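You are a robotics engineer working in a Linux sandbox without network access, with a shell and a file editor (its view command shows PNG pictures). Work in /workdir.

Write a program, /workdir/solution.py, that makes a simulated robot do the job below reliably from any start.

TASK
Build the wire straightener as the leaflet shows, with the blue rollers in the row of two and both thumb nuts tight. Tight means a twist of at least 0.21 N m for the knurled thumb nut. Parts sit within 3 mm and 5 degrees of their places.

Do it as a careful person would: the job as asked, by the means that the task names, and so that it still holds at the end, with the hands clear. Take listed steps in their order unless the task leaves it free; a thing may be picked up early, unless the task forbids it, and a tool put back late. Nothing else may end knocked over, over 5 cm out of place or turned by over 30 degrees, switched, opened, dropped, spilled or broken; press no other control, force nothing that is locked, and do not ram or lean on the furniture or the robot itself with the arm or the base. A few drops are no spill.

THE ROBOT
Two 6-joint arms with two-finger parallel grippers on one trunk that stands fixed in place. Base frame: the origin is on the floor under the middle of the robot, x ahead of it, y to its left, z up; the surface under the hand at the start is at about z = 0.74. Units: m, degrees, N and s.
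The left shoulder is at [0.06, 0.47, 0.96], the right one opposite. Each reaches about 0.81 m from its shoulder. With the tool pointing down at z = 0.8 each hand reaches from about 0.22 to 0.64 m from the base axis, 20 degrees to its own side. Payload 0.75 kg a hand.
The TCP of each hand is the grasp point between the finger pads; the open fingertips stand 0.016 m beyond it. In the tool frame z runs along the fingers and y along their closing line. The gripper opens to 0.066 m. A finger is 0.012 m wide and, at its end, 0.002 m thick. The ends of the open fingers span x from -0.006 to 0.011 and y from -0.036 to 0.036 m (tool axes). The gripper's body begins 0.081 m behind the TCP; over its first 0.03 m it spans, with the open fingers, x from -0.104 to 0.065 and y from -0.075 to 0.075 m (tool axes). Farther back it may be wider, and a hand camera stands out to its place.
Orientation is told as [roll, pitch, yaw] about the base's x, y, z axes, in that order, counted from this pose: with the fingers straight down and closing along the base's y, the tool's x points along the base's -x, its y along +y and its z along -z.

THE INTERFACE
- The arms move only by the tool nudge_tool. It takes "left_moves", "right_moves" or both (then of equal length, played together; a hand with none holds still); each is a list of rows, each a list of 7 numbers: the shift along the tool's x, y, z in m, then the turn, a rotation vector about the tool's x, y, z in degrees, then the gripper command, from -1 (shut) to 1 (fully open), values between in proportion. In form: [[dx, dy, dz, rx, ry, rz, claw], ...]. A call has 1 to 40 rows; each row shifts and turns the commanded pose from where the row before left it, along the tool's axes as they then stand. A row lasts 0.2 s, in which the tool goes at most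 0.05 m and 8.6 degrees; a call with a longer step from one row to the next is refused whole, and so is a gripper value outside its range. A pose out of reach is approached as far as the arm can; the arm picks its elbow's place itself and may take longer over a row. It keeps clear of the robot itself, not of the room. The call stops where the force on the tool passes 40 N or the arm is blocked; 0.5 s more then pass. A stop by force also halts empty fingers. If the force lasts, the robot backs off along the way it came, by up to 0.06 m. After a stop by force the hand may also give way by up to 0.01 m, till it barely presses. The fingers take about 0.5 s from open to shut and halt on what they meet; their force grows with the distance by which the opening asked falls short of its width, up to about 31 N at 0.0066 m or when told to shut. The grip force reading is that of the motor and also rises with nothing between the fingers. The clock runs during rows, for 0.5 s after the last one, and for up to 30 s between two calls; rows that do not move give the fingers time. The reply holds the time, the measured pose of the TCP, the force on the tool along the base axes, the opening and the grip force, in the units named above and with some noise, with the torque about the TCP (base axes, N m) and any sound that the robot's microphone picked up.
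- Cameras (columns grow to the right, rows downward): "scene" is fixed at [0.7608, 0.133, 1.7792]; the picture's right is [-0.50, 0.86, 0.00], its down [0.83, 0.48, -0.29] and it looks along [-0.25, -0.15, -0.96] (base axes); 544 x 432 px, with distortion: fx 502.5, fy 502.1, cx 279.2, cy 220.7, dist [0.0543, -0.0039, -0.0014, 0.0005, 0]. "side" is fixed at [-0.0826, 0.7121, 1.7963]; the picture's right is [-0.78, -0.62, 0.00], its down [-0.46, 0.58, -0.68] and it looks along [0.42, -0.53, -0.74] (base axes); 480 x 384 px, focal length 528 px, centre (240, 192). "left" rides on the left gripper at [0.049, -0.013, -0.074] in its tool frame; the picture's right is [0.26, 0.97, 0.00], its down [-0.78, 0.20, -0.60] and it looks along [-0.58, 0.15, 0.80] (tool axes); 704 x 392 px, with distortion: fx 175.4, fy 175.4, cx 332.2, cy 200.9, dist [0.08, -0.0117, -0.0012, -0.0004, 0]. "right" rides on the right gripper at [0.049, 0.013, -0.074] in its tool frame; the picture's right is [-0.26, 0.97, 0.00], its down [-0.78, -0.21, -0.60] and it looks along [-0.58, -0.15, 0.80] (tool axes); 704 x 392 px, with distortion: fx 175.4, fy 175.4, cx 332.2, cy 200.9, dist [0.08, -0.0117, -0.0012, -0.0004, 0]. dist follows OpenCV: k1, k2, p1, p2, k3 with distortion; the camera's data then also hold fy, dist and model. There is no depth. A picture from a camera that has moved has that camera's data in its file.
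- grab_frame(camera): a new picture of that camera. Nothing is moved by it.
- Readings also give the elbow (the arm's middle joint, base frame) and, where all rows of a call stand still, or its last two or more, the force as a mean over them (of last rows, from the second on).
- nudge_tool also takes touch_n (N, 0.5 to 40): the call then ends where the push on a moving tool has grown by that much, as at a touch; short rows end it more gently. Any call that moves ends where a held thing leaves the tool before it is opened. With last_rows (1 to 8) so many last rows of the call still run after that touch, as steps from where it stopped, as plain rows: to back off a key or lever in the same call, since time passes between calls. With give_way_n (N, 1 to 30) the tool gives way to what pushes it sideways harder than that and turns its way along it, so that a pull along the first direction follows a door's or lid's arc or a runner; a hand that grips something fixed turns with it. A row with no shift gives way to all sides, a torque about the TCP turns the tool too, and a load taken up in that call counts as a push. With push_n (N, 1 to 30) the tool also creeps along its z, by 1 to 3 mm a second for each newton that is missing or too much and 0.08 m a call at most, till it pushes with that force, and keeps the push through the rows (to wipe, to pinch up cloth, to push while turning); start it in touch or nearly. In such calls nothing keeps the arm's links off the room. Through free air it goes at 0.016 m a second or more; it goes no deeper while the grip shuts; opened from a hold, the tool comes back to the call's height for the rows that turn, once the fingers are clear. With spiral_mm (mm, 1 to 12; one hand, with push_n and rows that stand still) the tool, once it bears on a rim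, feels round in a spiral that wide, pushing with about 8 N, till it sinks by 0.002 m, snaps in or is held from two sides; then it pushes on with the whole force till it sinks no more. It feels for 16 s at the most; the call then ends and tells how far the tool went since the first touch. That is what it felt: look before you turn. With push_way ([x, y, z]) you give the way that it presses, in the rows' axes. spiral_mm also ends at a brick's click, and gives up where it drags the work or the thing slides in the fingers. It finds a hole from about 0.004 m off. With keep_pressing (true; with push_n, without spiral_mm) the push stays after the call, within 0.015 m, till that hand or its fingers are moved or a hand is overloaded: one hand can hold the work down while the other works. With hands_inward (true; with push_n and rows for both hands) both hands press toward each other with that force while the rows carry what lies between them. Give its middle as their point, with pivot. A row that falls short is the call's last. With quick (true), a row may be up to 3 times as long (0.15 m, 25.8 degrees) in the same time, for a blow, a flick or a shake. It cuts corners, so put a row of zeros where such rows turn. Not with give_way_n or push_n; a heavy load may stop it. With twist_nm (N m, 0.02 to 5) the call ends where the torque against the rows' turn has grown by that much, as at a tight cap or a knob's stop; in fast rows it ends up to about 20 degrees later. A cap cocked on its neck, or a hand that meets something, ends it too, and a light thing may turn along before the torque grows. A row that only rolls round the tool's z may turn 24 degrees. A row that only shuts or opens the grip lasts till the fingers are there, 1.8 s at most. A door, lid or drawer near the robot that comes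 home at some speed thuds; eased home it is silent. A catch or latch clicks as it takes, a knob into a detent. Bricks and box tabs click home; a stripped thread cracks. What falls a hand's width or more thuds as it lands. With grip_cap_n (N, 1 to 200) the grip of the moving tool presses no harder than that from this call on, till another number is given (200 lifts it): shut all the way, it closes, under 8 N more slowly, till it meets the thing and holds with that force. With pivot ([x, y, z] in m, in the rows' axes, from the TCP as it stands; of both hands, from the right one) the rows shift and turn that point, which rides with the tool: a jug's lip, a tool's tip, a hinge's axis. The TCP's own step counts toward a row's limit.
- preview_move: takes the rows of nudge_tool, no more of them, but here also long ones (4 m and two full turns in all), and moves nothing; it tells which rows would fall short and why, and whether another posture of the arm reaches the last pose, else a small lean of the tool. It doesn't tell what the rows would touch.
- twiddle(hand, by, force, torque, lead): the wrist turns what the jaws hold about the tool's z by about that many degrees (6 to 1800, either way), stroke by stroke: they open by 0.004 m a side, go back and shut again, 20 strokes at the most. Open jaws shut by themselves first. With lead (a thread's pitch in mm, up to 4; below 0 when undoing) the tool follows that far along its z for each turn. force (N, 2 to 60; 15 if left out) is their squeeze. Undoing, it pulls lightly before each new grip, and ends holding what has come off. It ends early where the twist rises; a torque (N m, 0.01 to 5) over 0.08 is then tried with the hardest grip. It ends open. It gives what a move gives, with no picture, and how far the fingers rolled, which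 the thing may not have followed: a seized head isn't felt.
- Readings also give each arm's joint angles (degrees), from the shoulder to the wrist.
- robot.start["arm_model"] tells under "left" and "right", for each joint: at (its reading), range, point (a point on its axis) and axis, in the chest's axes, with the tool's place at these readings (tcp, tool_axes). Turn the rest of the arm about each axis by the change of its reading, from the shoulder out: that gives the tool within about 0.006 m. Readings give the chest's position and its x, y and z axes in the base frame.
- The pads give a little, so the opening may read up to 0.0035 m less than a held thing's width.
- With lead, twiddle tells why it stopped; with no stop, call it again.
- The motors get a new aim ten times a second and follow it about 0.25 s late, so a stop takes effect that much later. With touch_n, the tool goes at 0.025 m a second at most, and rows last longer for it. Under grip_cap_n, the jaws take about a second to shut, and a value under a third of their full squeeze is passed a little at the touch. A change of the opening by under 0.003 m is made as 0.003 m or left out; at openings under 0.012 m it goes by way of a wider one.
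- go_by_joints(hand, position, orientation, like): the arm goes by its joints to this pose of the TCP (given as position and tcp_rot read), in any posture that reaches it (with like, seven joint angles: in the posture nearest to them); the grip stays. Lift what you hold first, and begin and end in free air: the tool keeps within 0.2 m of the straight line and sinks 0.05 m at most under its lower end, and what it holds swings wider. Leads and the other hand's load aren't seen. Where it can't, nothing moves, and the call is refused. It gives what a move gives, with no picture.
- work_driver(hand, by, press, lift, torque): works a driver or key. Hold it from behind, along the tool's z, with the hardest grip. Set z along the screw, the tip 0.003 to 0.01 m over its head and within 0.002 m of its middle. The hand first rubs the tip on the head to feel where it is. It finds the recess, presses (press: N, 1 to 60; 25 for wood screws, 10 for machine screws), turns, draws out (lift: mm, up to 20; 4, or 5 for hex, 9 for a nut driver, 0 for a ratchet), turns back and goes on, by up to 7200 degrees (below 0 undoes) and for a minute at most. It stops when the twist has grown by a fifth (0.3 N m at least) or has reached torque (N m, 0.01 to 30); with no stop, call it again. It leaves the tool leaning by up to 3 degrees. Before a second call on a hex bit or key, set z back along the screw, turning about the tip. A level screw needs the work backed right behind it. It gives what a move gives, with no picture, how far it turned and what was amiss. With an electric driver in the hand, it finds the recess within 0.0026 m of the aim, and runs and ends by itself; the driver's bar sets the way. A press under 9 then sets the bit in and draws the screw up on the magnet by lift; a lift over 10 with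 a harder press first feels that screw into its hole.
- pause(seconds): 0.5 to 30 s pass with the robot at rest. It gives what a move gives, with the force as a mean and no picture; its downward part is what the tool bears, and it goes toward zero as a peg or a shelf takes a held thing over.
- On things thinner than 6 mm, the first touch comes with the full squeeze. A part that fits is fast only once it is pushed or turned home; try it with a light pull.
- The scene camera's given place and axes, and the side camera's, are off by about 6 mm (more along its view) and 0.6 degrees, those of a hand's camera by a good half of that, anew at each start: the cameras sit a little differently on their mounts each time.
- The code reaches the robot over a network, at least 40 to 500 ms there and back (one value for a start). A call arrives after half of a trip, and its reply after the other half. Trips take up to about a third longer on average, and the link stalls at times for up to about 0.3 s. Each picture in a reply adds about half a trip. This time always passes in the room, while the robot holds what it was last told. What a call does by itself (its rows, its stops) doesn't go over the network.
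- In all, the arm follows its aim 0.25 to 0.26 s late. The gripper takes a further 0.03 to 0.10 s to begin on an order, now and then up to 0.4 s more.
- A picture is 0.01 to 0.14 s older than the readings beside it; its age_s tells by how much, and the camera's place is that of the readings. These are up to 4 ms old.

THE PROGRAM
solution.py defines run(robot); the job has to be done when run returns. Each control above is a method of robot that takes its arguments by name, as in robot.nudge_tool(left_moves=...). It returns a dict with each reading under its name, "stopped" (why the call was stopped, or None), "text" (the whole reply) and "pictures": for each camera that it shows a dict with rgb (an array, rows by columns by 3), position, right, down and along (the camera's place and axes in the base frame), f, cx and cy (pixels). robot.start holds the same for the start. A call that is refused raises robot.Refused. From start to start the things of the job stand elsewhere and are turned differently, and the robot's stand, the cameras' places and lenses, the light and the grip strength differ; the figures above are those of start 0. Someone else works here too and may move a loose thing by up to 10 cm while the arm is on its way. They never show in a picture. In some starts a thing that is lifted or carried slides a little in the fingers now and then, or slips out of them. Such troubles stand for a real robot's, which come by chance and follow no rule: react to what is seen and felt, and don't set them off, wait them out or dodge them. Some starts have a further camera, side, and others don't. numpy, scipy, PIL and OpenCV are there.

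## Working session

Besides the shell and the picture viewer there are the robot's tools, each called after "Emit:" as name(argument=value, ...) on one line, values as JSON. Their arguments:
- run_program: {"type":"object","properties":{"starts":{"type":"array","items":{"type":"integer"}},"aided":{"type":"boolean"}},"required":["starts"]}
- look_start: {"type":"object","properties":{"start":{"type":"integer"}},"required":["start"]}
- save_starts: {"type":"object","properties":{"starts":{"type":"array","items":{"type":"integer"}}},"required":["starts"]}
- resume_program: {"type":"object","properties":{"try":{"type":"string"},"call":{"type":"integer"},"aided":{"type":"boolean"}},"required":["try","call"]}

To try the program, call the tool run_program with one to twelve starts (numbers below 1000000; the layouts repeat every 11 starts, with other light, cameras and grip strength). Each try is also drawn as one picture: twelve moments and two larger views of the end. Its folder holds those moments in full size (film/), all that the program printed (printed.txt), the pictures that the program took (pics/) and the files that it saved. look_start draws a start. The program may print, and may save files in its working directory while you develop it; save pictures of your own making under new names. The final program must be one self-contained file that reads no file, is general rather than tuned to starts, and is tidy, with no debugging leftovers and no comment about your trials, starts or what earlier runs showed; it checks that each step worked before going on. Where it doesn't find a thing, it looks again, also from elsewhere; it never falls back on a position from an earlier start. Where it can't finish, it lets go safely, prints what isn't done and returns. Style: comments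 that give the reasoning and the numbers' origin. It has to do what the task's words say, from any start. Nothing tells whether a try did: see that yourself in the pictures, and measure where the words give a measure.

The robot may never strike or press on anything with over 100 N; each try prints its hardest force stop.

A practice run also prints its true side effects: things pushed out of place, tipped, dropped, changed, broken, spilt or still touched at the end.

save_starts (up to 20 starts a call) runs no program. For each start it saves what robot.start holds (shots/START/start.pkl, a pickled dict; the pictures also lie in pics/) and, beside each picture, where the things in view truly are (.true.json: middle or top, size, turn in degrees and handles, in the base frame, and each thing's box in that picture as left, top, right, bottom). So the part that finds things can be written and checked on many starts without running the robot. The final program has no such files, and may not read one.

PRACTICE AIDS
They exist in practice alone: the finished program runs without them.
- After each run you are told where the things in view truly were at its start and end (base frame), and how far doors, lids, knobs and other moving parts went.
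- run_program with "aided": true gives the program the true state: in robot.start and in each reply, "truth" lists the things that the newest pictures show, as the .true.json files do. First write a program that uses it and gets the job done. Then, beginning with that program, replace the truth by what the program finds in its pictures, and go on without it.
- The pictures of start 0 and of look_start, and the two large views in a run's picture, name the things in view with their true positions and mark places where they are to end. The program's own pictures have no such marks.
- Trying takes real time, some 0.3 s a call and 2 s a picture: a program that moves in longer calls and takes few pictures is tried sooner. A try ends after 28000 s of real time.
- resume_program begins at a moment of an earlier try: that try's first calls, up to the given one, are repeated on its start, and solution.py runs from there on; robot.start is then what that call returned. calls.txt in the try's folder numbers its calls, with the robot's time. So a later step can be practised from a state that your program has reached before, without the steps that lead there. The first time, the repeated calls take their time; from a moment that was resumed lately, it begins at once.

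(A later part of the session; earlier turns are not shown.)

Emit:
run_program(starts=[80,81,82,83,84,85,86,87,88,89,90,91])

```text
start 80: the program ran to its end; ended at 968 s after 503 calls; force stops 0; side effects: none; picture: runs/030_start80/film.png
truly, at the start (base frame, m): straightener base middle [0.552, -0.052, 0.77], turned 168.0 degrees; steel axle middle [0.418, 0.389, 0.762], turned 94.0 degrees; flanged bronze bush middle [0.625, 0.105, 0.75], turned 175.0 degrees; white guide roller middle [0.455, -0.169, 0.748], turned -11.0 degrees; steel axle middle [0.641, 0.327, 0.762], turned 41.0 degrees; flanged bronze bush middle [0.404, 0.124, 0.75], turned 103.0 degrees; white guide roller middle [0.468, -0.295, 0.766], turned 173.0 degrees; steel axle middle [0.58, 0.394, 0.762], turned 7.0 degrees; flanged bronze bush middle [0.642, 0.152, 0.75], turned -165.0 degrees; white guide roller middle [0.531, -0.375, 0.766], turned 27.0 degrees; steel axle middle [0.588, 0.073, 0.748], turned 8.0 degrees; flanged bronze bush middle [0.624, 0.195, 0.768], turned 2.0 degrees; blue guide roller middle [0.532, -0.295, 0.766], turned -75.0 degrees; steel axle middle [0.643, 0.273, 0.762], turned 102.0 degrees; flanged bronze bush middle [0.644, 0.39, 0.749], turned -52.0 degrees; blue guide roller middle [0.393, -0.215, 0.748], turned 26.0 degrees
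truly, at the end (base frame, m): straightener base middle [0.366, -0.12, 0.77], turned -161.0 degrees; steel axle middle [0.318, -0.152, 0.768], turned 125.0 degrees; flanged bronze bush middle [0.625, 0.105, 0.75], turned 175.0 degrees; white guide roller middle [0.455, -0.169, 0.748], turned -11.0 degrees; steel axle middle [0.371, -0.134, 0.768], turned -46.0 degrees; flanged bronze bush middle [0.404, 0.124, 0.75], turned 103.0 degrees; white guide roller middle [0.468, -0.295, 0.766], turned 173.0 degrees; steel axle middle [0.317, -0.193, 0.748], turned -39.0 degrees; flanged bronze bush middle [0.642, 0.152, 0.75], turned -165.0 degrees; white guide roller middle [0.531, -0.375, 0.766], turned 27.0 degrees; steel axle middle [0.388, -0.097, 0.768], turned 7.0 degrees; flanged bronze bush middle [0.624, 0.195, 0.768], turned 2.0 degrees; blue guide roller middle [0.532, -0.295, 0.766], turned -75.0 degrees; steel axle middle [0.424, -0.116, 0.768], turned 30.0 degrees; flanged bronze bush middle [0.644, 0.39, 0.749], turned -52.0 degrees; blue guide roller middle [0.397, -0.214, 0.748], turned 28.0 degrees
Stopped: 30 moves in a row brought no further part into its place
Not done: fitting 1 x axle, fitting 5 x bush, fitting 3 x white roller, fitting 2 x blue roller, fitting 1 x top plate, fitting 2 x thumb nut.

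start 81: the program ran to its end; ended at 1154 s after 765 calls; force stops 0; side effects: none; picture: runs/030_start81/film.png
truly, at the start (base frame, m): straightener base middle [0.484, 0.08, 0.77], turned 165.0 degrees; steel axle middle [0.64, 0.432, 0.762], turned 125.0 degrees; flanged bronze bush middle [0.565, 0.392, 0.768], turned 109.0 degrees; white guide roller middle [0.451, -0.039, 0.748], turned -45.0 degrees; steel axle middle [0.603, 0.473, 0.748], turned 146.0 degrees; flanged bronze bush middle [0.657, 0.273, 0.75], turned -90.0 degrees; white guide roller middle [0.474, -0.265, 0.766], turned 172.0 degrees; steel axle middle [0.652, 0.189, 0.751], turned 75.0 degrees; flanged bronze bush middle [0.531, 0.303, 0.768], turned -66.0 degrees; white guide roller middle [0.544, -0.414, 0.766], turned -88.0 degrees; steel axle middle [0.417, 0.431, 0.762], turned -63.0 degrees; flanged bronze bush middle [0.539, 0.444, 0.75], turned 37.0 degrees; blue guide roller middle [0.537, -0.241, 0.766], turned -30.0 degrees; steel axle middle [0.47, 0.442, 0.762], turned 143.0 degrees; flanged bronze bush middle [0.457, 0.206, 0.768], turned 151.0 degrees; blue guide roller middle [0.472, -0.161, 0.766], turned 67.0 degrees
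truly, at the end (base frame, m): straightener base middle [0.34, -0.108, 0.77], turned -128.0 degrees; steel axle middle [0.317, -0.161, 0.768], turned 11.0 degrees; flanged bronze bush middle [0.317, -0.161, 0.772], turned -3.0 degrees; white guide roller middle [0.317, -0.161, 0.773], turned -114.0 degrees; steel axle middle [0.387, -0.073, 0.768], turned 130.0 degrees; flanged bronze bush middle [0.346, -0.077, 0.772], turned 175.0 degrees; white guide roller middle [0.352, -0.117, 0.773], turned -165.0 degrees; steel axle middle [0.346, -0.077, 0.768], turned -45.0 degrees; flanged bronze bush middle [0.352, -0.117, 0.772], turned -74.0 degrees; white guide roller middle [0.386, -0.073, 0.773], turned -6.0 degrees; steel axle middle [0.352, -0.117, 0.768], turned 18.0 degrees; flanged bronze bush middle [0.386, -0.073, 0.772], turned 105.0 degrees; blue guide roller middle [0.311, -0.12, 0.773], turned -98.0 degrees; steel axle middle [0.311, -0.121, 0.768], turned 133.0 degrees; flanged bronze bush middle [0.311, -0.12, 0.772], turned 160.0 degrees; blue guide roller middle [0.346, -0.077, 0.773], turned -16.0 degrees
Stopped: 30 moves in a row brought no further part into its place
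Not done: fitting 1 x top plate, fitting 2 x thumb nut.

start 82: the program ran to its end; ended at 1302 s after 855 calls; force stops 0; side effects: none; picture: runs/030_start82/film.png
truly, at the start (base frame, m): straightener base middle [0.546, -0.059, 0.77], turned 36.0 degrees; steel axle middle [0.561, 0.343, 0.762], turned 64.0 degrees; flanged bronze bush middle [0.491, 0.354, 0.749], turned 6.0 degrees; white guide roller middle [0.493, -0.193, 0.748], turned -78.0 degrees; steel axle middle [0.438, 0.223, 0.748], turned 52.0 degrees; flanged bronze bush middle [0.561, 0.166, 0.768], turned 6.0 degrees; white guide roller middle [0.444, -0.362, 0.748], turned 117.0 degrees; steel axle middle [0.713, 0.358, 0.748], turned -88.0 degrees; flanged bronze bush middle [0.614, 0.243, 0.768], turned 74.0 degrees; white guide roller middle [0.588, -0.431, 0.766], turned 53.0 degrees; steel axle middle [0.57, 0.03, 0.748], turned 149.0 degrees; flanged bronze bush middle [0.455, 0.101, 0.749], turned 43.0 degrees; blue guide roller middle [0.588, -0.361, 0.766], turned -75.0 degrees; steel axle middle [0.693, 0.194, 0.762], turned -112.0 degrees; flanged bronze bush middle [0.676, 0.29, 0.768], turned 39.0 degrees; blue guide roller middle [0.571, -0.238, 0.748], turned 46.0 degrees
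truly, at the end (base frame, m): straightener base middle [0.382, -0.116, 0.77], turned 20.0 degrees; steel axle middle [0.413, -0.12, 0.768], turned 101.0 degrees; flanged bronze bush middle [0.377, -0.102, 0.772], turned -142.0 degrees; white guide roller middle [0.324, -0.121, 0.773], turned -85.0 degrees; steel axle middle [0.429, -0.083, 0.768], turned -103.0 degrees; flanged bronze bush middle [0.429, -0.083, 0.772], turned -33.0 degrees; white guide roller middle [0.377, -0.102, 0.773], turned -178.0 degrees; steel axle middle [0.377, -0.102, 0.768], turned -36.0 degrees; flanged bronze bush middle [0.361, -0.139, 0.772], turned 93.0 degrees; white guide roller middle [0.429, -0.083, 0.773], turned 148.0 degrees; steel axle middle [0.324, -0.121, 0.768], turned -126.0 degrees; flanged bronze bush middle [0.324, -0.121, 0.772], turned -107.0 degrees; blue guide roller middle [0.413, -0.12, 0.773], turned 80.0 degrees; steel axle middle [0.361, -0.14, 0.768], turned -167.0 degrees; flanged bronze bush middle [0.413, -0.12, 0.772], turned 44.0 degrees; blue guide roller middle [0.36, -0.139, 0.773], turned 65.0 degrees
Stopped: 30 moves in a row brought no further part into its place
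Not done: fitting 1 x top plate, fitting 2 x thumb nut.

start 83: the program ran to its end; ended at 1702 s after 936 calls; force stops 0; side effects: none; picture: runs/030_start83/film.png
truly, at the start (base frame, m): straightener base middle [0.527, 0.05, 0.77], turned 79.0 degrees; steel axle middle [0.517, 0.479, 0.768], turned -165.0 degrees; flanged bronze bush middle [0.392, 0.306, 0.749], turned 153.0 degrees; white guide roller middle [0.532, -0.125, 0.766], turned 158.0 degrees; steel axle middle [0.575, 0.207, 0.762], turned 151.0 degrees; flanged bronze bush middle [0.463, 0.511, 0.75], turned -4.0 degrees; white guide roller middle [0.468, -0.195, 0.766], turned 173.0 degrees; steel axle middle [0.437, 0.148, 0.762], turned -125.0 degrees; flanged bronze bush middle [0.411, 0.413, 0.768], turned 74.0 degrees; white guide roller middle [0.43, -0.363, 0.758], turned 6.0 degrees; steel axle middle [0.62, 0.206, 0.762], turned 19.0 degrees; flanged bronze bush middle [0.557, 0.388, 0.768], turned -13.0 degrees; blue guide roller middle [0.534, -0.363, 0.757], turned 81.0 degrees; steel axle middle [0.644, 0.267, 0.762], turned -144.0 degrees; flanged bronze bush middle [0.4, 0.362, 0.768], turned 140.0 degrees; blue guide roller middle [0.419, -0.13, 0.758], turned -55.0 degrees
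truly, at the end (base frame, m): straightener base middle [0.352, -0.089, 0.77], turned 43.0 degrees; steel axle middle [0.382, -0.039, 0.768], turned 133.0 degrees; flanged bronze bush middle [0.382, -0.039, 0.772], turned -56.0 degrees; white guide roller middle [0.3, -0.116, 0.773], turned 162.0 degrees; steel axle middle [0.301, -0.116, 0.768], turned 139.0 degrees; flanged bronze bush middle [0.382, -0.08, 0.772], turned 9.0 degrees; white guide roller middle [0.341, -0.078, 0.773], turned -113.0 degrees; steel axle middle [0.341, -0.078, 0.768], turned -142.0 degrees; flanged bronze bush middle [0.342, -0.078, 0.772], turned 88.0 degrees; white guide roller middle [0.382, -0.039, 0.773], turned -164.0 degrees; steel axle middle [0.382, -0.08, 0.768], turned -13.0 degrees; flanged bronze bush middle [0.342, -0.119, 0.772], turned -102.0 degrees; blue guide roller middle [0.382, -0.081, 0.773], turned -58.0 degrees; steel axle middle [0.342, -0.119, 0.768], turned 169.0 degrees; flanged bronze bush middle [0.301, -0.116, 0.772], turned 38.0 degrees; blue guide roller middle [0.342, -0.118, 0.773], turned -92.0 degrees
The straightener is built and both thumb nuts are tight.

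start 84: the program ran to its end; ended at 1950 s after 1291 calls; force stops 0; side effects: none; picture: runs/030_start84/film.png
truly, at the start (base frame, m): straightener base middle [0.545, -0.066, 0.77], turned -91.0 degrees; steel axle middle [0.386, 0.261, 0.748], turned -86.0 degrees; flanged bronze bush middle [0.415, 0.156, 0.75], turned 147.0 degrees; white guide roller middle [0.438, -0.227, 0.766], turned 5.0 degrees; steel axle middle [0.42, 0.205, 0.762], turned -58.0 degrees; flanged bronze bush middle [0.565, 0.247, 0.768], turned 154.0 degrees; white guide roller middle [0.445, -0.306, 0.766], turned 87.0 degrees; steel axle middle [0.572, 0.427, 0.748], turned 140.0 degrees; flanged bronze bush middle [0.542, 0.184, 0.768], turned -18.0 degrees; white guide roller middle [0.527, -0.393, 0.766], turned -79.0 degrees; steel axle middle [0.641, 0.229, 0.762], turned -114.0 degrees; flanged bronze bush middle [0.464, 0.132, 0.768], turned 73.0 degrees; blue guide roller middle [0.532, -0.295, 0.766], turned -75.0 degrees; steel axle middle [0.644, 0.33, 0.762], turned 64.0 degrees; flanged bronze bush middle [0.635, 0.11, 0.75], turned 4.0 degrees; blue guide roller middle [0.386, -0.21, 0.748], turned -96.0 degrees
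truly, at the end (base frame, m): straightener base middle [0.36, -0.117, 0.77], turned -152.0 degrees; steel axle middle [0.378, -0.091, 0.768], turned -13.0 degrees; flanged bronze bush middle [0.329, -0.117, 0.772], turned 85.0 degrees; white guide roller middle [0.367, -0.131, 0.773], turned 79.0 degrees; steel axle middle [0.367, -0.13, 0.768], turned -133.0 degrees; flanged bronze bush middle [0.367, -0.131, 0.772], turned 35.0 degrees; white guide roller middle [0.416, -0.104, 0.773], turned 55.0 degrees; steel axle middle [0.329, -0.117, 0.768], turned 62.0 degrees; flanged bronze bush middle [0.417, -0.104, 0.772], turned -65.0 degrees; white guide roller middle [0.318, -0.157, 0.773], turned 22.0 degrees; steel axle middle [0.318, -0.157, 0.768], turned -175.0 degrees; flanged bronze bush middle [0.318, -0.157, 0.772], turned -50.0 degrees; blue guide roller middle [0.329, -0.117, 0.773], turned 93.0 degrees; steel axle middle [0.417, -0.104, 0.768], turned -10.0 degrees; flanged bronze bush middle [0.378, -0.091, 0.772], turned -44.0 degrees; blue guide roller middle [0.378, -0.091, 0.773], turned -23.0 degrees
Stopped: 30 moves in a row brought no further part into its place
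Not done: fitting 1 x thumb nut.

start 85: the program ran to its end; ended at 1358 s after 692 calls; force stops 0; side effects: none; picture: runs/030_start85/film.png
truly, at the start (base frame, m): straightener base middle [0.572, -0.054, 0.77], turned 130.0 degrees; steel axle middle [0.644, 0.285, 0.762], turned -46.0 degrees; flanged bronze bush middle [0.404, 0.292, 0.749], turned -89.0 degrees; white guide roller middle [0.534, -0.235, 0.766], turned 157.0 degrees; steel axle middle [0.509, 0.111, 0.762], turned 144.0 degrees; flanged bronze bush middle [0.594, 0.136, 0.768], turned 12.0 degrees; white guide roller middle [0.47, -0.305, 0.766], turned 172.0 degrees; steel axle middle [0.552, 0.425, 0.748], turned 144.0 degrees; flanged bronze bush middle [0.59, 0.336, 0.768], turned 6.0 degrees; white guide roller middle [0.533, -0.375, 0.766], turned 52.0 degrees; steel axle middle [0.595, 0.393, 0.762], turned 174.0 degrees; flanged bronze bush middle [0.549, 0.196, 0.768], turned -14.0 degrees; blue guide roller middle [0.531, -0.485, 0.758], turned 0.0 degrees; steel axle middle [0.644, 0.138, 0.762], turned -87.0 degrees; flanged bronze bush middle [0.462, 0.092, 0.75], turned -5.0 degrees; blue guide roller middle [0.421, -0.237, 0.758], turned 116.0 degrees
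truly, at the end (base frame, m): straightener base middle [0.371, -0.114, 0.77], turned -157.0 degrees; steel axle middle [0.428, -0.105, 0.768], turned -115.0 degrees; flanged bronze bush middle [0.391, -0.089, 0.772], turned -17.0 degrees; white guide roller middle [0.534, -0.235, 0.766], turned 157.0 degrees; steel axle middle [0.377, -0.128, 0.768], turned 168.0 degrees; flanged bronze bush middle [0.428, -0.105, 0.772], turned 34.0 degrees; white guide roller middle [0.47, -0.305, 0.766], turned 172.0 degrees; steel axle middle [0.345, -0.149, 0.766], turned -12.0 degrees; flanged bronze bush middle [0.377, -0.128, 0.772], turned 75.0 degrees; white guide roller middle [0.533, -0.375, 0.766], turned 52.0 degrees; steel axle middle [0.391, -0.089, 0.768], turned 170.0 degrees; flanged bronze bush middle [0.325, -0.15, 0.772], turned -139.0 degrees; blue guide roller middle [0.531, -0.485, 0.758], turned 0.0 degrees; steel axle middle [0.325, -0.15, 0.768], turned -145.0 degrees; flanged bronze bush middle [0.338, -0.287, 0.75], turned -27.0 degrees; blue guide roller middle [0.421, -0.237, 0.758], turned 116.0 degrees
Stopped: 30 moves in a row brought no further part into its place
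Not done: fitting 1 x axle, fitting 1 x bush, fitting 3 x white roller, fitting 2 x blue roller, fitting 1 x top plate, fitting 2 x thumb nut.

start 86: the program ran to its end; ended at 1717 s after 1008 calls; force stops 0; side effects: none; picture: runs/030_start86/film.png
truly, at the start (base frame, m): straightener base middle [0.517, 0.054, 0.77], turned 56.0 degrees; steel axle middle [0.429, 0.205, 0.762], turned 10.0 degrees; flanged bronze bush middle [0.537, 0.464, 0.768], turned -137.0 degrees; white guide roller middle [0.534, -0.118, 0.766], turned 160.0 degrees; steel axle middle [0.416, 0.483, 0.762], turned 43.0 degrees; flanged bronze bush middle [0.433, 0.42, 0.768], turned -153.0 degrees; white guide roller middle [0.472, -0.19, 0.766], turned 175.0 degrees; steel axle middle [0.639, 0.49, 0.762], turned 64.0 degrees; flanged bronze bush middle [0.55, 0.35, 0.768], turned 41.0 degrees; white guide roller middle [0.541, -0.289, 0.766], turned 159.0 degrees; steel axle middle [0.636, 0.178, 0.748], turned -30.0 degrees; flanged bronze bush middle [0.594, 0.355, 0.768], turned -141.0 degrees; blue guide roller middle [0.543, -0.353, 0.758], turned 1.0 degrees; steel axle middle [0.644, 0.421, 0.762], turned 4.0 degrees; flanged bronze bush middle [0.431, 0.276, 0.768], turned 159.0 degrees; blue guide roller middle [0.403, -0.095, 0.748], turned -94.0 degrees
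truly, at the end (base frame, m): straightener base middle [0.346, -0.109, 0.77], turned 53.0 degrees; steel axle middle [0.375, -0.095, 0.768], turned 37.0 degrees; flanged bronze bush middle [0.375, -0.095, 0.772], turned 111.0 degrees; white guide roller middle [0.3, -0.144, 0.773], turned -132.0 degrees; steel axle middle [0.334, -0.099, 0.768], turned 37.0 degrees; flanged bronze bush middle [0.368, -0.055, 0.772], turned -146.0 degrees; white guide roller middle [0.368, -0.055, 0.773], turned 168.0 degrees; steel axle middle [0.341, -0.14, 0.768], turned -49.0 degrees; flanged bronze bush middle [0.3, -0.144, 0.772], turned -57.0 degrees; white guide roller middle [0.334, -0.1, 0.773], turned 137.0 degrees; steel axle middle [0.368, -0.055, 0.768], turned 41.0 degrees; flanged bronze bush middle [0.341, -0.14, 0.772], turned -170.0 degrees; blue guide roller middle [0.375, -0.095, 0.773], turned -133.0 degrees; steel axle middle [0.3, -0.144, 0.768], turned -80.0 degrees; flanged bronze bush middle [0.334, -0.099, 0.772], turned 61.0 degrees; blue guide roller middle [0.34, -0.14, 0.773], turned -148.0 degrees
The straightener is built and both thumb nuts are tight.

start 87: the program ran to its end; ended at 2294 s after 1292 calls; force stops 0; side effects: none; picture: runs/030_start87/film.png
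truly, at the start (base frame, m): straightener base middle [0.548, 0.001, 0.77], turned 0.0 degrees; steel axle middle [0.575, 0.35, 0.768], turned -180.0 degrees; flanged bronze bush middle [0.529, 0.227, 0.768], turned 179.0 degrees; white guide roller middle [0.506, -0.165, 0.748], turned -143.0 degrees; steel axle middle [0.554, 0.106, 0.762], turned -74.0 degrees; flanged bronze bush middle [0.636, 0.399, 0.749], turned -16.0 degrees; white guide roller middle [0.462, -0.285, 0.766], turned 5.0 degrees; steel axle middle [0.538, 0.395, 0.762], turned -23.0 degrees; flanged bronze bush middle [0.483, 0.223, 0.768], turned 7.0 degrees; white guide roller middle [0.529, -0.475, 0.758], turned -178.0 degrees; steel axle middle [0.673, 0.283, 0.748], turned -90.0 degrees; flanged bronze bush middle [0.433, 0.342, 0.768], turned -169.0 degrees; blue guide roller middle [0.537, -0.297, 0.766], turned -76.0 degrees; steel axle middle [0.639, 0.2, 0.762], turned 116.0 degrees; flanged bronze bush middle [0.463, 0.294, 0.768], turned -114.0 degrees; blue guide roller middle [0.436, -0.151, 0.748], turned -69.0 degrees
truly, at the end (base frame, m): straightener base middle [0.36, -0.109, 0.77], turned 38.0 degrees; steel axle middle [0.306, -0.132, 0.768], turned 162.0 degrees; flanged bronze bush middle [0.391, -0.103, 0.772], turned 172.0 degrees; white guide roller middle [0.307, -0.132, 0.773], turned -165.0 degrees; steel axle middle [0.391, -0.104, 0.768], turned -41.0 degrees; flanged bronze bush middle [0.395, -0.063, 0.772], turned -132.0 degrees; white guide roller middle [0.351, -0.097, 0.773], turned -32.0 degrees; steel axle middle [0.395, -0.063, 0.768], turned 53.0 degrees; flanged bronze bush middle [0.306, -0.132, 0.772], turned -74.0 degrees; white guide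 roller middle [0.395, -0.062, 0.773], turned 38.0 degrees; steel axle middle [0.35, -0.097, 0.768], turned -176.0 degrees; flanged bronze bush middle [0.347, -0.138, 0.772], turned -85.0 degrees; blue guide roller middle [0.391, -0.103, 0.773], turned 10.0 degrees; steel axle middle [0.347, -0.138, 0.768], turned 50.0 degrees; flanged bronze bush middle [0.351, -0.097, 0.772], turned -108.0 degrees; blue guide roller middle [0.347, -0.138, 0.773], turned 14.0 degrees
The straightener is built and both thumb nuts are tight.

start 88: the program ran to its end; ended at 1681 s after 970 calls; force stops 0; side effects: none; picture: runs/030_start88/film.png
truly, at the start (base frame, m): straightener base middle [0.504, -0.012, 0.77], turned -74.0 degrees; steel axle middle [0.576, 0.393, 0.762], turned -8.0 degrees; flanged bronze bush middle [0.444, 0.262, 0.768], turned 22.0 degrees; white guide roller middle [0.532, -0.225, 0.766], turned 158.0 degrees; steel axle middle [0.644, 0.267, 0.762], turned -125.0 degrees; flanged bronze bush middle [0.438, 0.371, 0.768], turned 150.0 degrees; white guide roller middle [0.432, -0.269, 0.766], turned -94.0 degrees; steel axle middle [0.641, 0.198, 0.762], turned 25.0 degrees; flanged bronze bush middle [0.587, 0.187, 0.768], turned 121.0 degrees; white guide roller middle [0.532, -0.365, 0.766], turned 53.0 degrees; steel axle middle [0.643, 0.39, 0.762], turned 133.0 degrees; flanged bronze bush middle [0.558, 0.144, 0.768], turned 68.0 degrees; blue guide roller middle [0.496, -0.293, 0.766], turned -153.0 degrees; steel axle middle [0.673, 0.157, 0.748], turned 78.0 degrees; flanged bronze bush middle [0.415, 0.199, 0.75], turned -53.0 degrees; blue guide roller middle [0.45, -0.191, 0.766], turned 46.0 degrees
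truly, at the end (base frame, m): straightener base middle [0.309, -0.065, 0.77], turned -67.0 degrees; steel axle middle [0.306, -0.096, 0.768], turned -33.0 degrees; flanged bronze bush middle [0.322, -0.059, 0.772], turned -45.0 degrees; white guide roller middle [0.322, -0.059, 0.773], turned 135.0 degrees; steel axle middle [0.345, -0.11, 0.768], turned -168.0 degrees; flanged bronze bush middle [0.3, -0.007, 0.772], turned 99.0 degrees; white guide roller middle [0.3, -0.008, 0.773], turned 19.0 degrees; steel axle middle [0.322, -0.059, 0.768], turned -28.0 degrees; flanged bronze bush middle [0.345, -0.11, 0.772], turned 82.0 degrees; white guide roller middle [0.345, -0.11, 0.773], turned -164.0 degrees; steel axle middle [0.3, -0.007, 0.768], turned -135.0 degrees; flanged bronze bush middle [0.306, -0.096, 0.772], turned 46.0 degrees; blue guide roller middle [0.284, -0.045, 0.773], turned 123.0 degrees; steel axle middle [0.284, -0.045, 0.768], turned 18.0 degrees; flanged bronze bush middle [0.284, -0.045, 0.772], turned -118.0 degrees; blue guide roller middle [0.306, -0.096, 0.773], turned 154.0 degrees
The straightener is built and both thumb nuts are tight.

start 89: the program ran to its end; ended at 887 s after 459 calls; force stops 0; side effects: none; picture: runs/030_start89/film.png
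truly, at the start (base frame, m): straightener base middle [0.56, -0.006, 0.77], turned 19.0 degrees; steel axle middle [0.578, 0.338, 0.768], turned -178.0 degrees; flanged bronze bush middle [0.626, 0.24, 0.768], turned -30.0 degrees; white guide roller middle [0.531, -0.185, 0.757], turned -175.0 degrees; steel axle middle [0.565, 0.388, 0.762], turned -100.0 degrees; flanged bronze bush middle [0.519, 0.222, 0.768], turned -121.0 degrees; white guide roller middle [0.523, -0.263, 0.766], turned 97.0 degrees; steel axle middle [0.395, 0.118, 0.748], turned -126.0 degrees; flanged bronze bush middle [0.417, 0.368, 0.75], turned 154.0 degrees; white guide roller middle [0.539, -0.373, 0.766], turned 51.0 degrees; steel axle middle [0.672, 0.297, 0.748], turned -101.0 degrees; flanged bronze bush middle [0.565, 0.194, 0.768], turned -43.0 degrees; blue guide roller middle [0.534, -0.448, 0.766], turned -166.0 degrees; steel axle middle [0.417, 0.303, 0.762], turned -10.0 degrees; flanged bronze bush middle [0.628, 0.347, 0.768], turned 102.0 degrees; blue guide roller middle [0.463, -0.201, 0.766], turned -78.0 degrees
truly, at the end (base frame, m): straightener base middle [0.368, -0.12, 0.77], turned 28.0 degrees; steel axle middle [0.4, -0.12, 0.768], turned 178.0 degrees; flanged bronze bush middle [0.626, 0.241, 0.768], turned -30.0 degrees; white guide roller middle [0.531, -0.185, 0.757], turned -175.0 degrees; steel axle middle [0.351, -0.146, 0.768], turned -88.0 degrees; flanged bronze bush middle [0.519, 0.223, 0.768], turned -121.0 degrees; white guide roller middle [0.523, -0.263, 0.766], turned 97.0 degrees; steel axle middle [0.321, -0.151, 0.78], turned 64.0 degrees; flanged bronze bush middle [0.417, 0.368, 0.75], turned 154.0 degrees; white guide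 roller middle [0.539, -0.373, 0.766], turned 51.0 degrees; steel axle middle [0.672, 0.297, 0.748], turned -101.0 degrees; flanged bronze bush middle [0.488, 0.141, 0.768], turned -50.0 degrees; blue guide roller middle [0.534, -0.448, 0.766], turned -166.0 degrees; steel axle middle [0.411, -0.081, 0.768], turned 77.0 degrees; flanged bronze bush middle [0.628, 0.347, 0.768], turned 102.0 degrees; blue guide roller middle [0.463, -0.201, 0.766], turned -78.0 degrees
Stopped: 30 moves in a row brought no further part into its place
Not done: fitting 2 x axle, fitting 5 x bush, fitting 3 x white roller, fitting 2 x blue roller, fitting 1 x top plate, fitting 2 x thumb nut.

start 90: the program ran to its end; ended at 1925 s after 1062 calls; force stops 0; side effects: none; picture: runs/030_start90/film.png
truly, at the start (base frame, m): straightener base middle [0.556, 0.005, 0.77], turned 8.0 degrees; steel axle middle [0.633, 0.491, 0.762], turned -171.0 degrees; flanged bronze bush middle [0.417, 0.308, 0.768], turned -58.0 degrees; white guide roller middle [0.454, -0.141, 0.766], turned -62.0 degrees; steel axle middle [0.643, 0.389, 0.762], turned 93.0 degrees; flanged bronze bush middle [0.615, 0.183, 0.749], turned -166.0 degrees; white guide roller middle [0.465, -0.199, 0.766], turned 174.0 degrees; steel axle middle [0.547, 0.327, 0.768], turned -18.0 degrees; flanged bronze bush middle [0.365, 0.383, 0.749], turned -78.0 degrees; white guide roller middle [0.53, -0.268, 0.766], turned 54.0 degrees; steel axle middle [0.463, 0.492, 0.762], turned -84.0 degrees; flanged bronze bush middle [0.418, 0.234, 0.768], turned 157.0 degrees; blue guide roller middle [0.529, -0.198, 0.766], turned -74.0 degrees; steel axle middle [0.565, 0.228, 0.768], turned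 139.0 degrees; flanged bronze bush middle [0.518, 0.164, 0.749], turned -175.0 degrees; blue guide roller middle [0.381, -0.102, 0.748], turned -162.0 degrees
truly, at the end (base frame, m): straightener base middle [0.286, -0.068, 0.77], turned 93.0 degrees; steel axle middle [0.302, -0.094, 0.768], turned 127.0 degrees; flanged bronze bush middle [0.302, -0.095, 0.772], turned -153.0 degrees; white guide roller middle [0.274, -0.124, 0.773], turned 47.0 degrees; steel axle middle [0.274, -0.124, 0.768], turned 54.0 degrees; flanged bronze bush middle [0.268, -0.012, 0.772], turned 83.0 degrees; white guide roller middle [0.271, -0.068, 0.773], turned -48.0 degrees; steel axle middle [0.271, -0.068, 0.768], turned -76.0 degrees; flanged bronze bush middle [0.299, -0.039, 0.772], turned -152.0 degrees; white guide roller middle [0.268, -0.012, 0.773], turned 146.0 degrees; steel axle middle [0.268, -0.012, 0.768], turned -154.0 degrees; flanged bronze bush middle [0.274, -0.124, 0.772], turned 178.0 degrees; blue guide roller middle [0.302, -0.095, 0.773], turned 154.0 degrees; steel axle middle [0.299, -0.039, 0.768], turned 95.0 degrees; flanged bronze bush middle [0.271, -0.068, 0.772], turned -43.0 degrees; blue guide roller middle [0.299, -0.039, 0.773], turned 93.0 degrees
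The straightener is built and both thumb nuts are tight.

start 91: the program ran to its end; ended at 1304 s after 861 calls; force stops 0; side effects: none; picture: runs/030_start91/film.png
truly, at the start (base frame, m): straightener base middle [0.552, -0.052, 0.77], turned 168.0 degrees; steel axle middle [0.419, 0.389, 0.762], turned 94.0 degrees; flanged bronze bush middle [0.625, 0.104, 0.75], turned 175.0 degrees; white guide roller middle [0.455, -0.169, 0.748], turned -11.0 degrees; steel axle middle [0.642, 0.326, 0.762], turned 41.0 degrees; flanged bronze bush middle [0.405, 0.124, 0.75], turned 103.0 degrees; white guide roller middle [0.468, -0.295, 0.766], turned 173.0 degrees; steel axle middle [0.58, 0.394, 0.762], turned 7.0 degrees; flanged bronze bush middle [0.642, 0.152, 0.75], turned -165.0 degrees; white guide roller middle [0.531, -0.375, 0.766], turned 27.0 degrees; steel axle middle [0.588, 0.073, 0.748], turned 8.0 degrees; flanged bronze bush middle [0.624, 0.194, 0.768], turned 2.0 degrees; blue guide roller middle [0.532, -0.295, 0.766], turned -75.0 degrees; steel axle middle [0.643, 0.273, 0.762], turned 102.0 degrees; flanged bronze bush middle [0.645, 0.39, 0.749], turned -52.0 degrees; blue guide roller middle [0.393, -0.215, 0.748], turned 26.0 degrees
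truly, at the end (base frame, m): straightener base middle [0.365, -0.113, 0.77], turned -161.0 degrees; steel axle middle [0.386, -0.09, 0.768], turned -172.0 degrees; flanged bronze bush middle [0.316, -0.146, 0.772], turned 152.0 degrees; white guide roller middle [0.316, -0.147, 0.773], turned -52.0 degrees; steel axle middle [0.369, -0.128, 0.768], turned -37.0 degrees; flanged bronze bush middle [0.369, -0.128, 0.772], turned -171.0 degrees; white guide roller middle [0.369, -0.128, 0.773], turned -138.0 degrees; steel axle middle [0.317, -0.146, 0.768], turned -4.0 degrees; flanged bronze bush middle [0.333, -0.109, 0.772], turned 96.0 degrees; white guide roller middle [0.423, -0.109, 0.773], turned 77.0 degrees; steel axle middle [0.333, -0.109, 0.768], turned -39.0 degrees; flanged bronze bush middle [0.423, -0.109, 0.772], turned 77.0 degrees; blue guide roller middle [0.333, -0.109, 0.773], turned -56.0 degrees; steel axle middle [0.422, -0.109, 0.768], turned 32.0 degrees; flanged bronze bush middle [0.386, -0.09, 0.772], turned 159.0 degrees; blue guide roller middle [0.386, -0.09, 0.773], turned 109.0 degrees
Stopped: 30 moves in a row brought no further part into its place
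Not done: fitting 1 x top plate, fitting 2 x thumb nut.
```

```bash
cd /workdir; for s in 80 81 82 83 84 85 86 87 88 89 90 91; do echo "== $s"; grep 'CHAOS\|MISS\|!!' runs/030_start$s/notes.txt | cut -c1-110 | awk '{k=$0; sub(/^ *[0-9]+ t[0-9]+ /,"",k); sub(/\[.*/,"",k); if(k==p){n++} else {if(n)print "      (+" n " more)"; n=0; print}; p=k} END{if(n)print "      (+" n " more)"}'; done
```

```text
== 80
   CHAOS 172 axle of 4 3 [ 323.5 -150.7  784.3]
172 t350 MISS the axle slipped out of the fingers [ 323.5 -150.7  784.3]
228 t462 MISS the axle is out of reach [595.6  70.6 746.5]
      (+11 more)
== 81
   CHAOS 529 plate of 15 9 [ 389.4 -141.9  820. ]
529 t914 MISS the top plate slipped out of the fingers [ 389.4 -141.9  820. ]
   CHAOS 556 plate of 8 5 [ 345.2 -109.8  814.9]
556 t947 MISS the top plate slipped out of the fingers [ 345.2 -109.8  814.9]
618 t1011 MISS the top plate is out of reach [ 418.1 -128.9  745.4]
      (+7 more)
== 82
   !! 87 stopped in row 4 (right hand): the held thing left the tool; the commanded pose is now the measured o
   !! 132 stopped in row 4 (right hand): the held thing left the tool; the commanded pose is now the measured 
   CHAOS 553 white of 7 5 [ 324.7 -121.   799.1]
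553 t962 MISS the white roller slipped out of the fingers [ 324.7 -121.   799.1]
   CHAOS 582 blue of 4 3 [ 414.1 -117.5  801.5]
582 t999 MISS the blue roller slipped out of the fingers [ 414.1 -117.5  801.5]
   CHAOS 648 plate of 8 4 [ 383.  -113.6  814.8]
648 t1098 MISS the top plate slipped out of the fingers [ 383.  -113.6  814.8]
710 t1161 MISS the top plate is out of reach [ 412.6 -176.3  746.4]
      (+7 more)
== 83
   !! 86 stopped in row 4 (right hand): the held thing left the tool; the commanded pose is now the measured o
   !! 130 stopped in row 4 (right hand): the held thing left the tool; the commanded pose is now the measured 
   CHAOS 518 plate of 8 6 [350.1 -81.5 813.5]
518 t966 MISS the top plate slipped out of the fingers [350.1 -81.5 813.5]
   !! 552 stopped in row 6 (right hand): the held thing left the tool; the commanded pose is now the measured 
552 t1011 MISS the thumb nut slipped out of the fingers [ 481.8 -298.9  822.9]
   !! 571 stopped in row 16 (right hand): the held thing left the tool; the commanded pose is now the measured
571 t1037 MISS the thumb nut slipped out of the fingers [ 464.8 -159.4  822.6]
730 t1328 MISS the thumb nut is out of reach [ 440.6 -239.1  761. ]
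== 84
   CHAOS 488 plate hook 3.4 0 [ 366.7 -113.3  806.7]
488 t824 MISS the top plate slipped out of the fingers [ 366.7 -113.3  806.7]
   CHAOS 659 nut of 24 21 [ 257.3 -171.2  818.9]
659 t1100 MISS the thumb nut slipped out of the fingers [ 257.3 -171.2  818.9]
   !! 920 stopped in row 3 (right hand): the held thing left the tool; the commanded pose is now the measured 
920 t1455 MISS the thumb nut slipped out of the fingers [449.7 -73.1 852.9]
   !! 1276 stopped in row 4 (right hand): the held thing left the tool; the commanded pose is now the measured
1276 t1930 MISS the thumb nut slipped out of the fingers [449.5 -76.  859.3]
== 85
280 t498 MISS the bush has slid in the fingers [ 377.3 -129.1  772. ]
439 t785 MISS the bush is not on its seat [ 339.9 -113.4  772. ]
== 86
   !! 106 stopped in row 4 (right hand): the held thing left the tool; the commanded pose is now the measured 
   CHAOS 288 bush of 3 1 [ 339.6 -139.6  803.9]
288 t536 MISS the bush slipped out of the fingers [ 339.6 -139.6  803.9]
   CHAOS 526 plate hook -6.0 0 [ 351.7 -113.6  807. ]
526 t942 MISS the top plate slipped out of the fingers [ 351.7 -113.6  807. ]
   CHAOS 594 plate of 9 6 [ 388.6 -141.2  815. ]
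594 t1023 MISS the top plate slipped out of the fingers [ 388.6 -141.2  815. ]
   CHAOS 667 nut of 32 8 [ 472.3 -232.2  823.3]
667 t1133 MISS the thumb nut slipped out of the fingers [ 472.3 -232.2  823.3]
   CHAOS 689 nut of 26 12 [ 428.4 -118.6  823.6]
689 t1161 MISS the thumb nut slipped out of the fingers [ 428.4 -118.6  823.6]
== 87
   !! 96 stopped in row 4 (right hand): the held thing left the tool; the commanded pose is now the measured o
   !! 244 stopped in row 5 (left hand): the held thing left the tool; the commanded pose is now the measured o
244 t454 MISS the axle slipped out of the fingers [541.7 393.8 836.1]
473 t864 MISS the bush has slid in the fingers [395.5 -64.3 772. ]
   CHAOS 736 plate of 8 6 [ 359.7 -109.5  816.5]
736 t1321 MISS the top plate slipped out of the fingers [ 359.7 -109.5  816.5]
== 88
   !! 93 stopped in row 4 (right hand): the held thing left the tool; the commanded pose is now the measured o
   CHAOS 189 axle of 28 8 [583.6 171.3 837.8]
189 t353 MISS the axle slipped out of the fingers [583.6 171.3 837.8]
   CHAOS 529 blue of 4 2 [285.9 -44.1 801.1]
529 t942 MISS the blue roller slipped out of the fingers [285.9 -44.1 801.1]
   CHAOS 584 blue of 16 6 [ 385.3 -116.6  823.7]
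584 t1027 MISS the blue roller slipped out of the fingers [ 385.3 -116.6  823.7]
   CHAOS 647 plate of 18 8 [ 450.8 -103.2  817.2]
647 t1125 MISS the top plate slipped out of the fingers [ 450.8 -103.2  817.2]
   CHAOS 676 plate of 8 7 [313.8 -62.1 815.9]
676 t1166 MISS the top plate slipped out of the fingers [313.8 -62.1 815.9]
== 89
222 t393 MISS the axle is not on its seat [ 313.8 -135.6  768.7]
== 90
   !! 103 stopped in row 3 (right hand): the held thing left the tool; the commanded pose is now the measured 
   !! 147 stopped in row 4 (right hand): the held thing left the tool; the commanded pose is now the measured 
   !! 186 stopped in row 4 (left hand): the arm was blocked; the commanded pose is now the measured one stops 
   CHAOS 700 plate of 33 22 [374.1 -71.4 827.3]
700 t1283 MISS the top plate slipped out of the fingers [374.1 -71.4 827.3]
   CHAOS 726 plate of 18 12 [333.7 -57.1 819.5]
726 t1321 MISS the top plate slipped out of the fingers [333.7 -57.1 819.5]
== 91
411 t714 MISS the bush is out of reach [649.6 148.  749.6]
   CHAOS 472 white of 8 6 [ 429.6 -111.4  787.2]
472 t817 MISS the white roller slipped out of the fingers [ 429.6 -111.4  787.2]
   CHAOS 543 blue of 6 5 [390.  -97.2 799.4]
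543 t920 MISS the blue roller slipped out of the fingers [390.  -97.2 799.4]
   CHAOS 653 plate hook -3.4 0 [ 369.1 -111.3  804.7]
653 t1081 MISS the top plate slipped out of the fingers [ 369.1 -111.3  804.7]
724 t1159 MISS the fingers missed the top plate [352.8 -50.2 766.2]
752 t1192 MISS the top plate is out of reach [367.  -43.  746.7]
      (+5 more)
```

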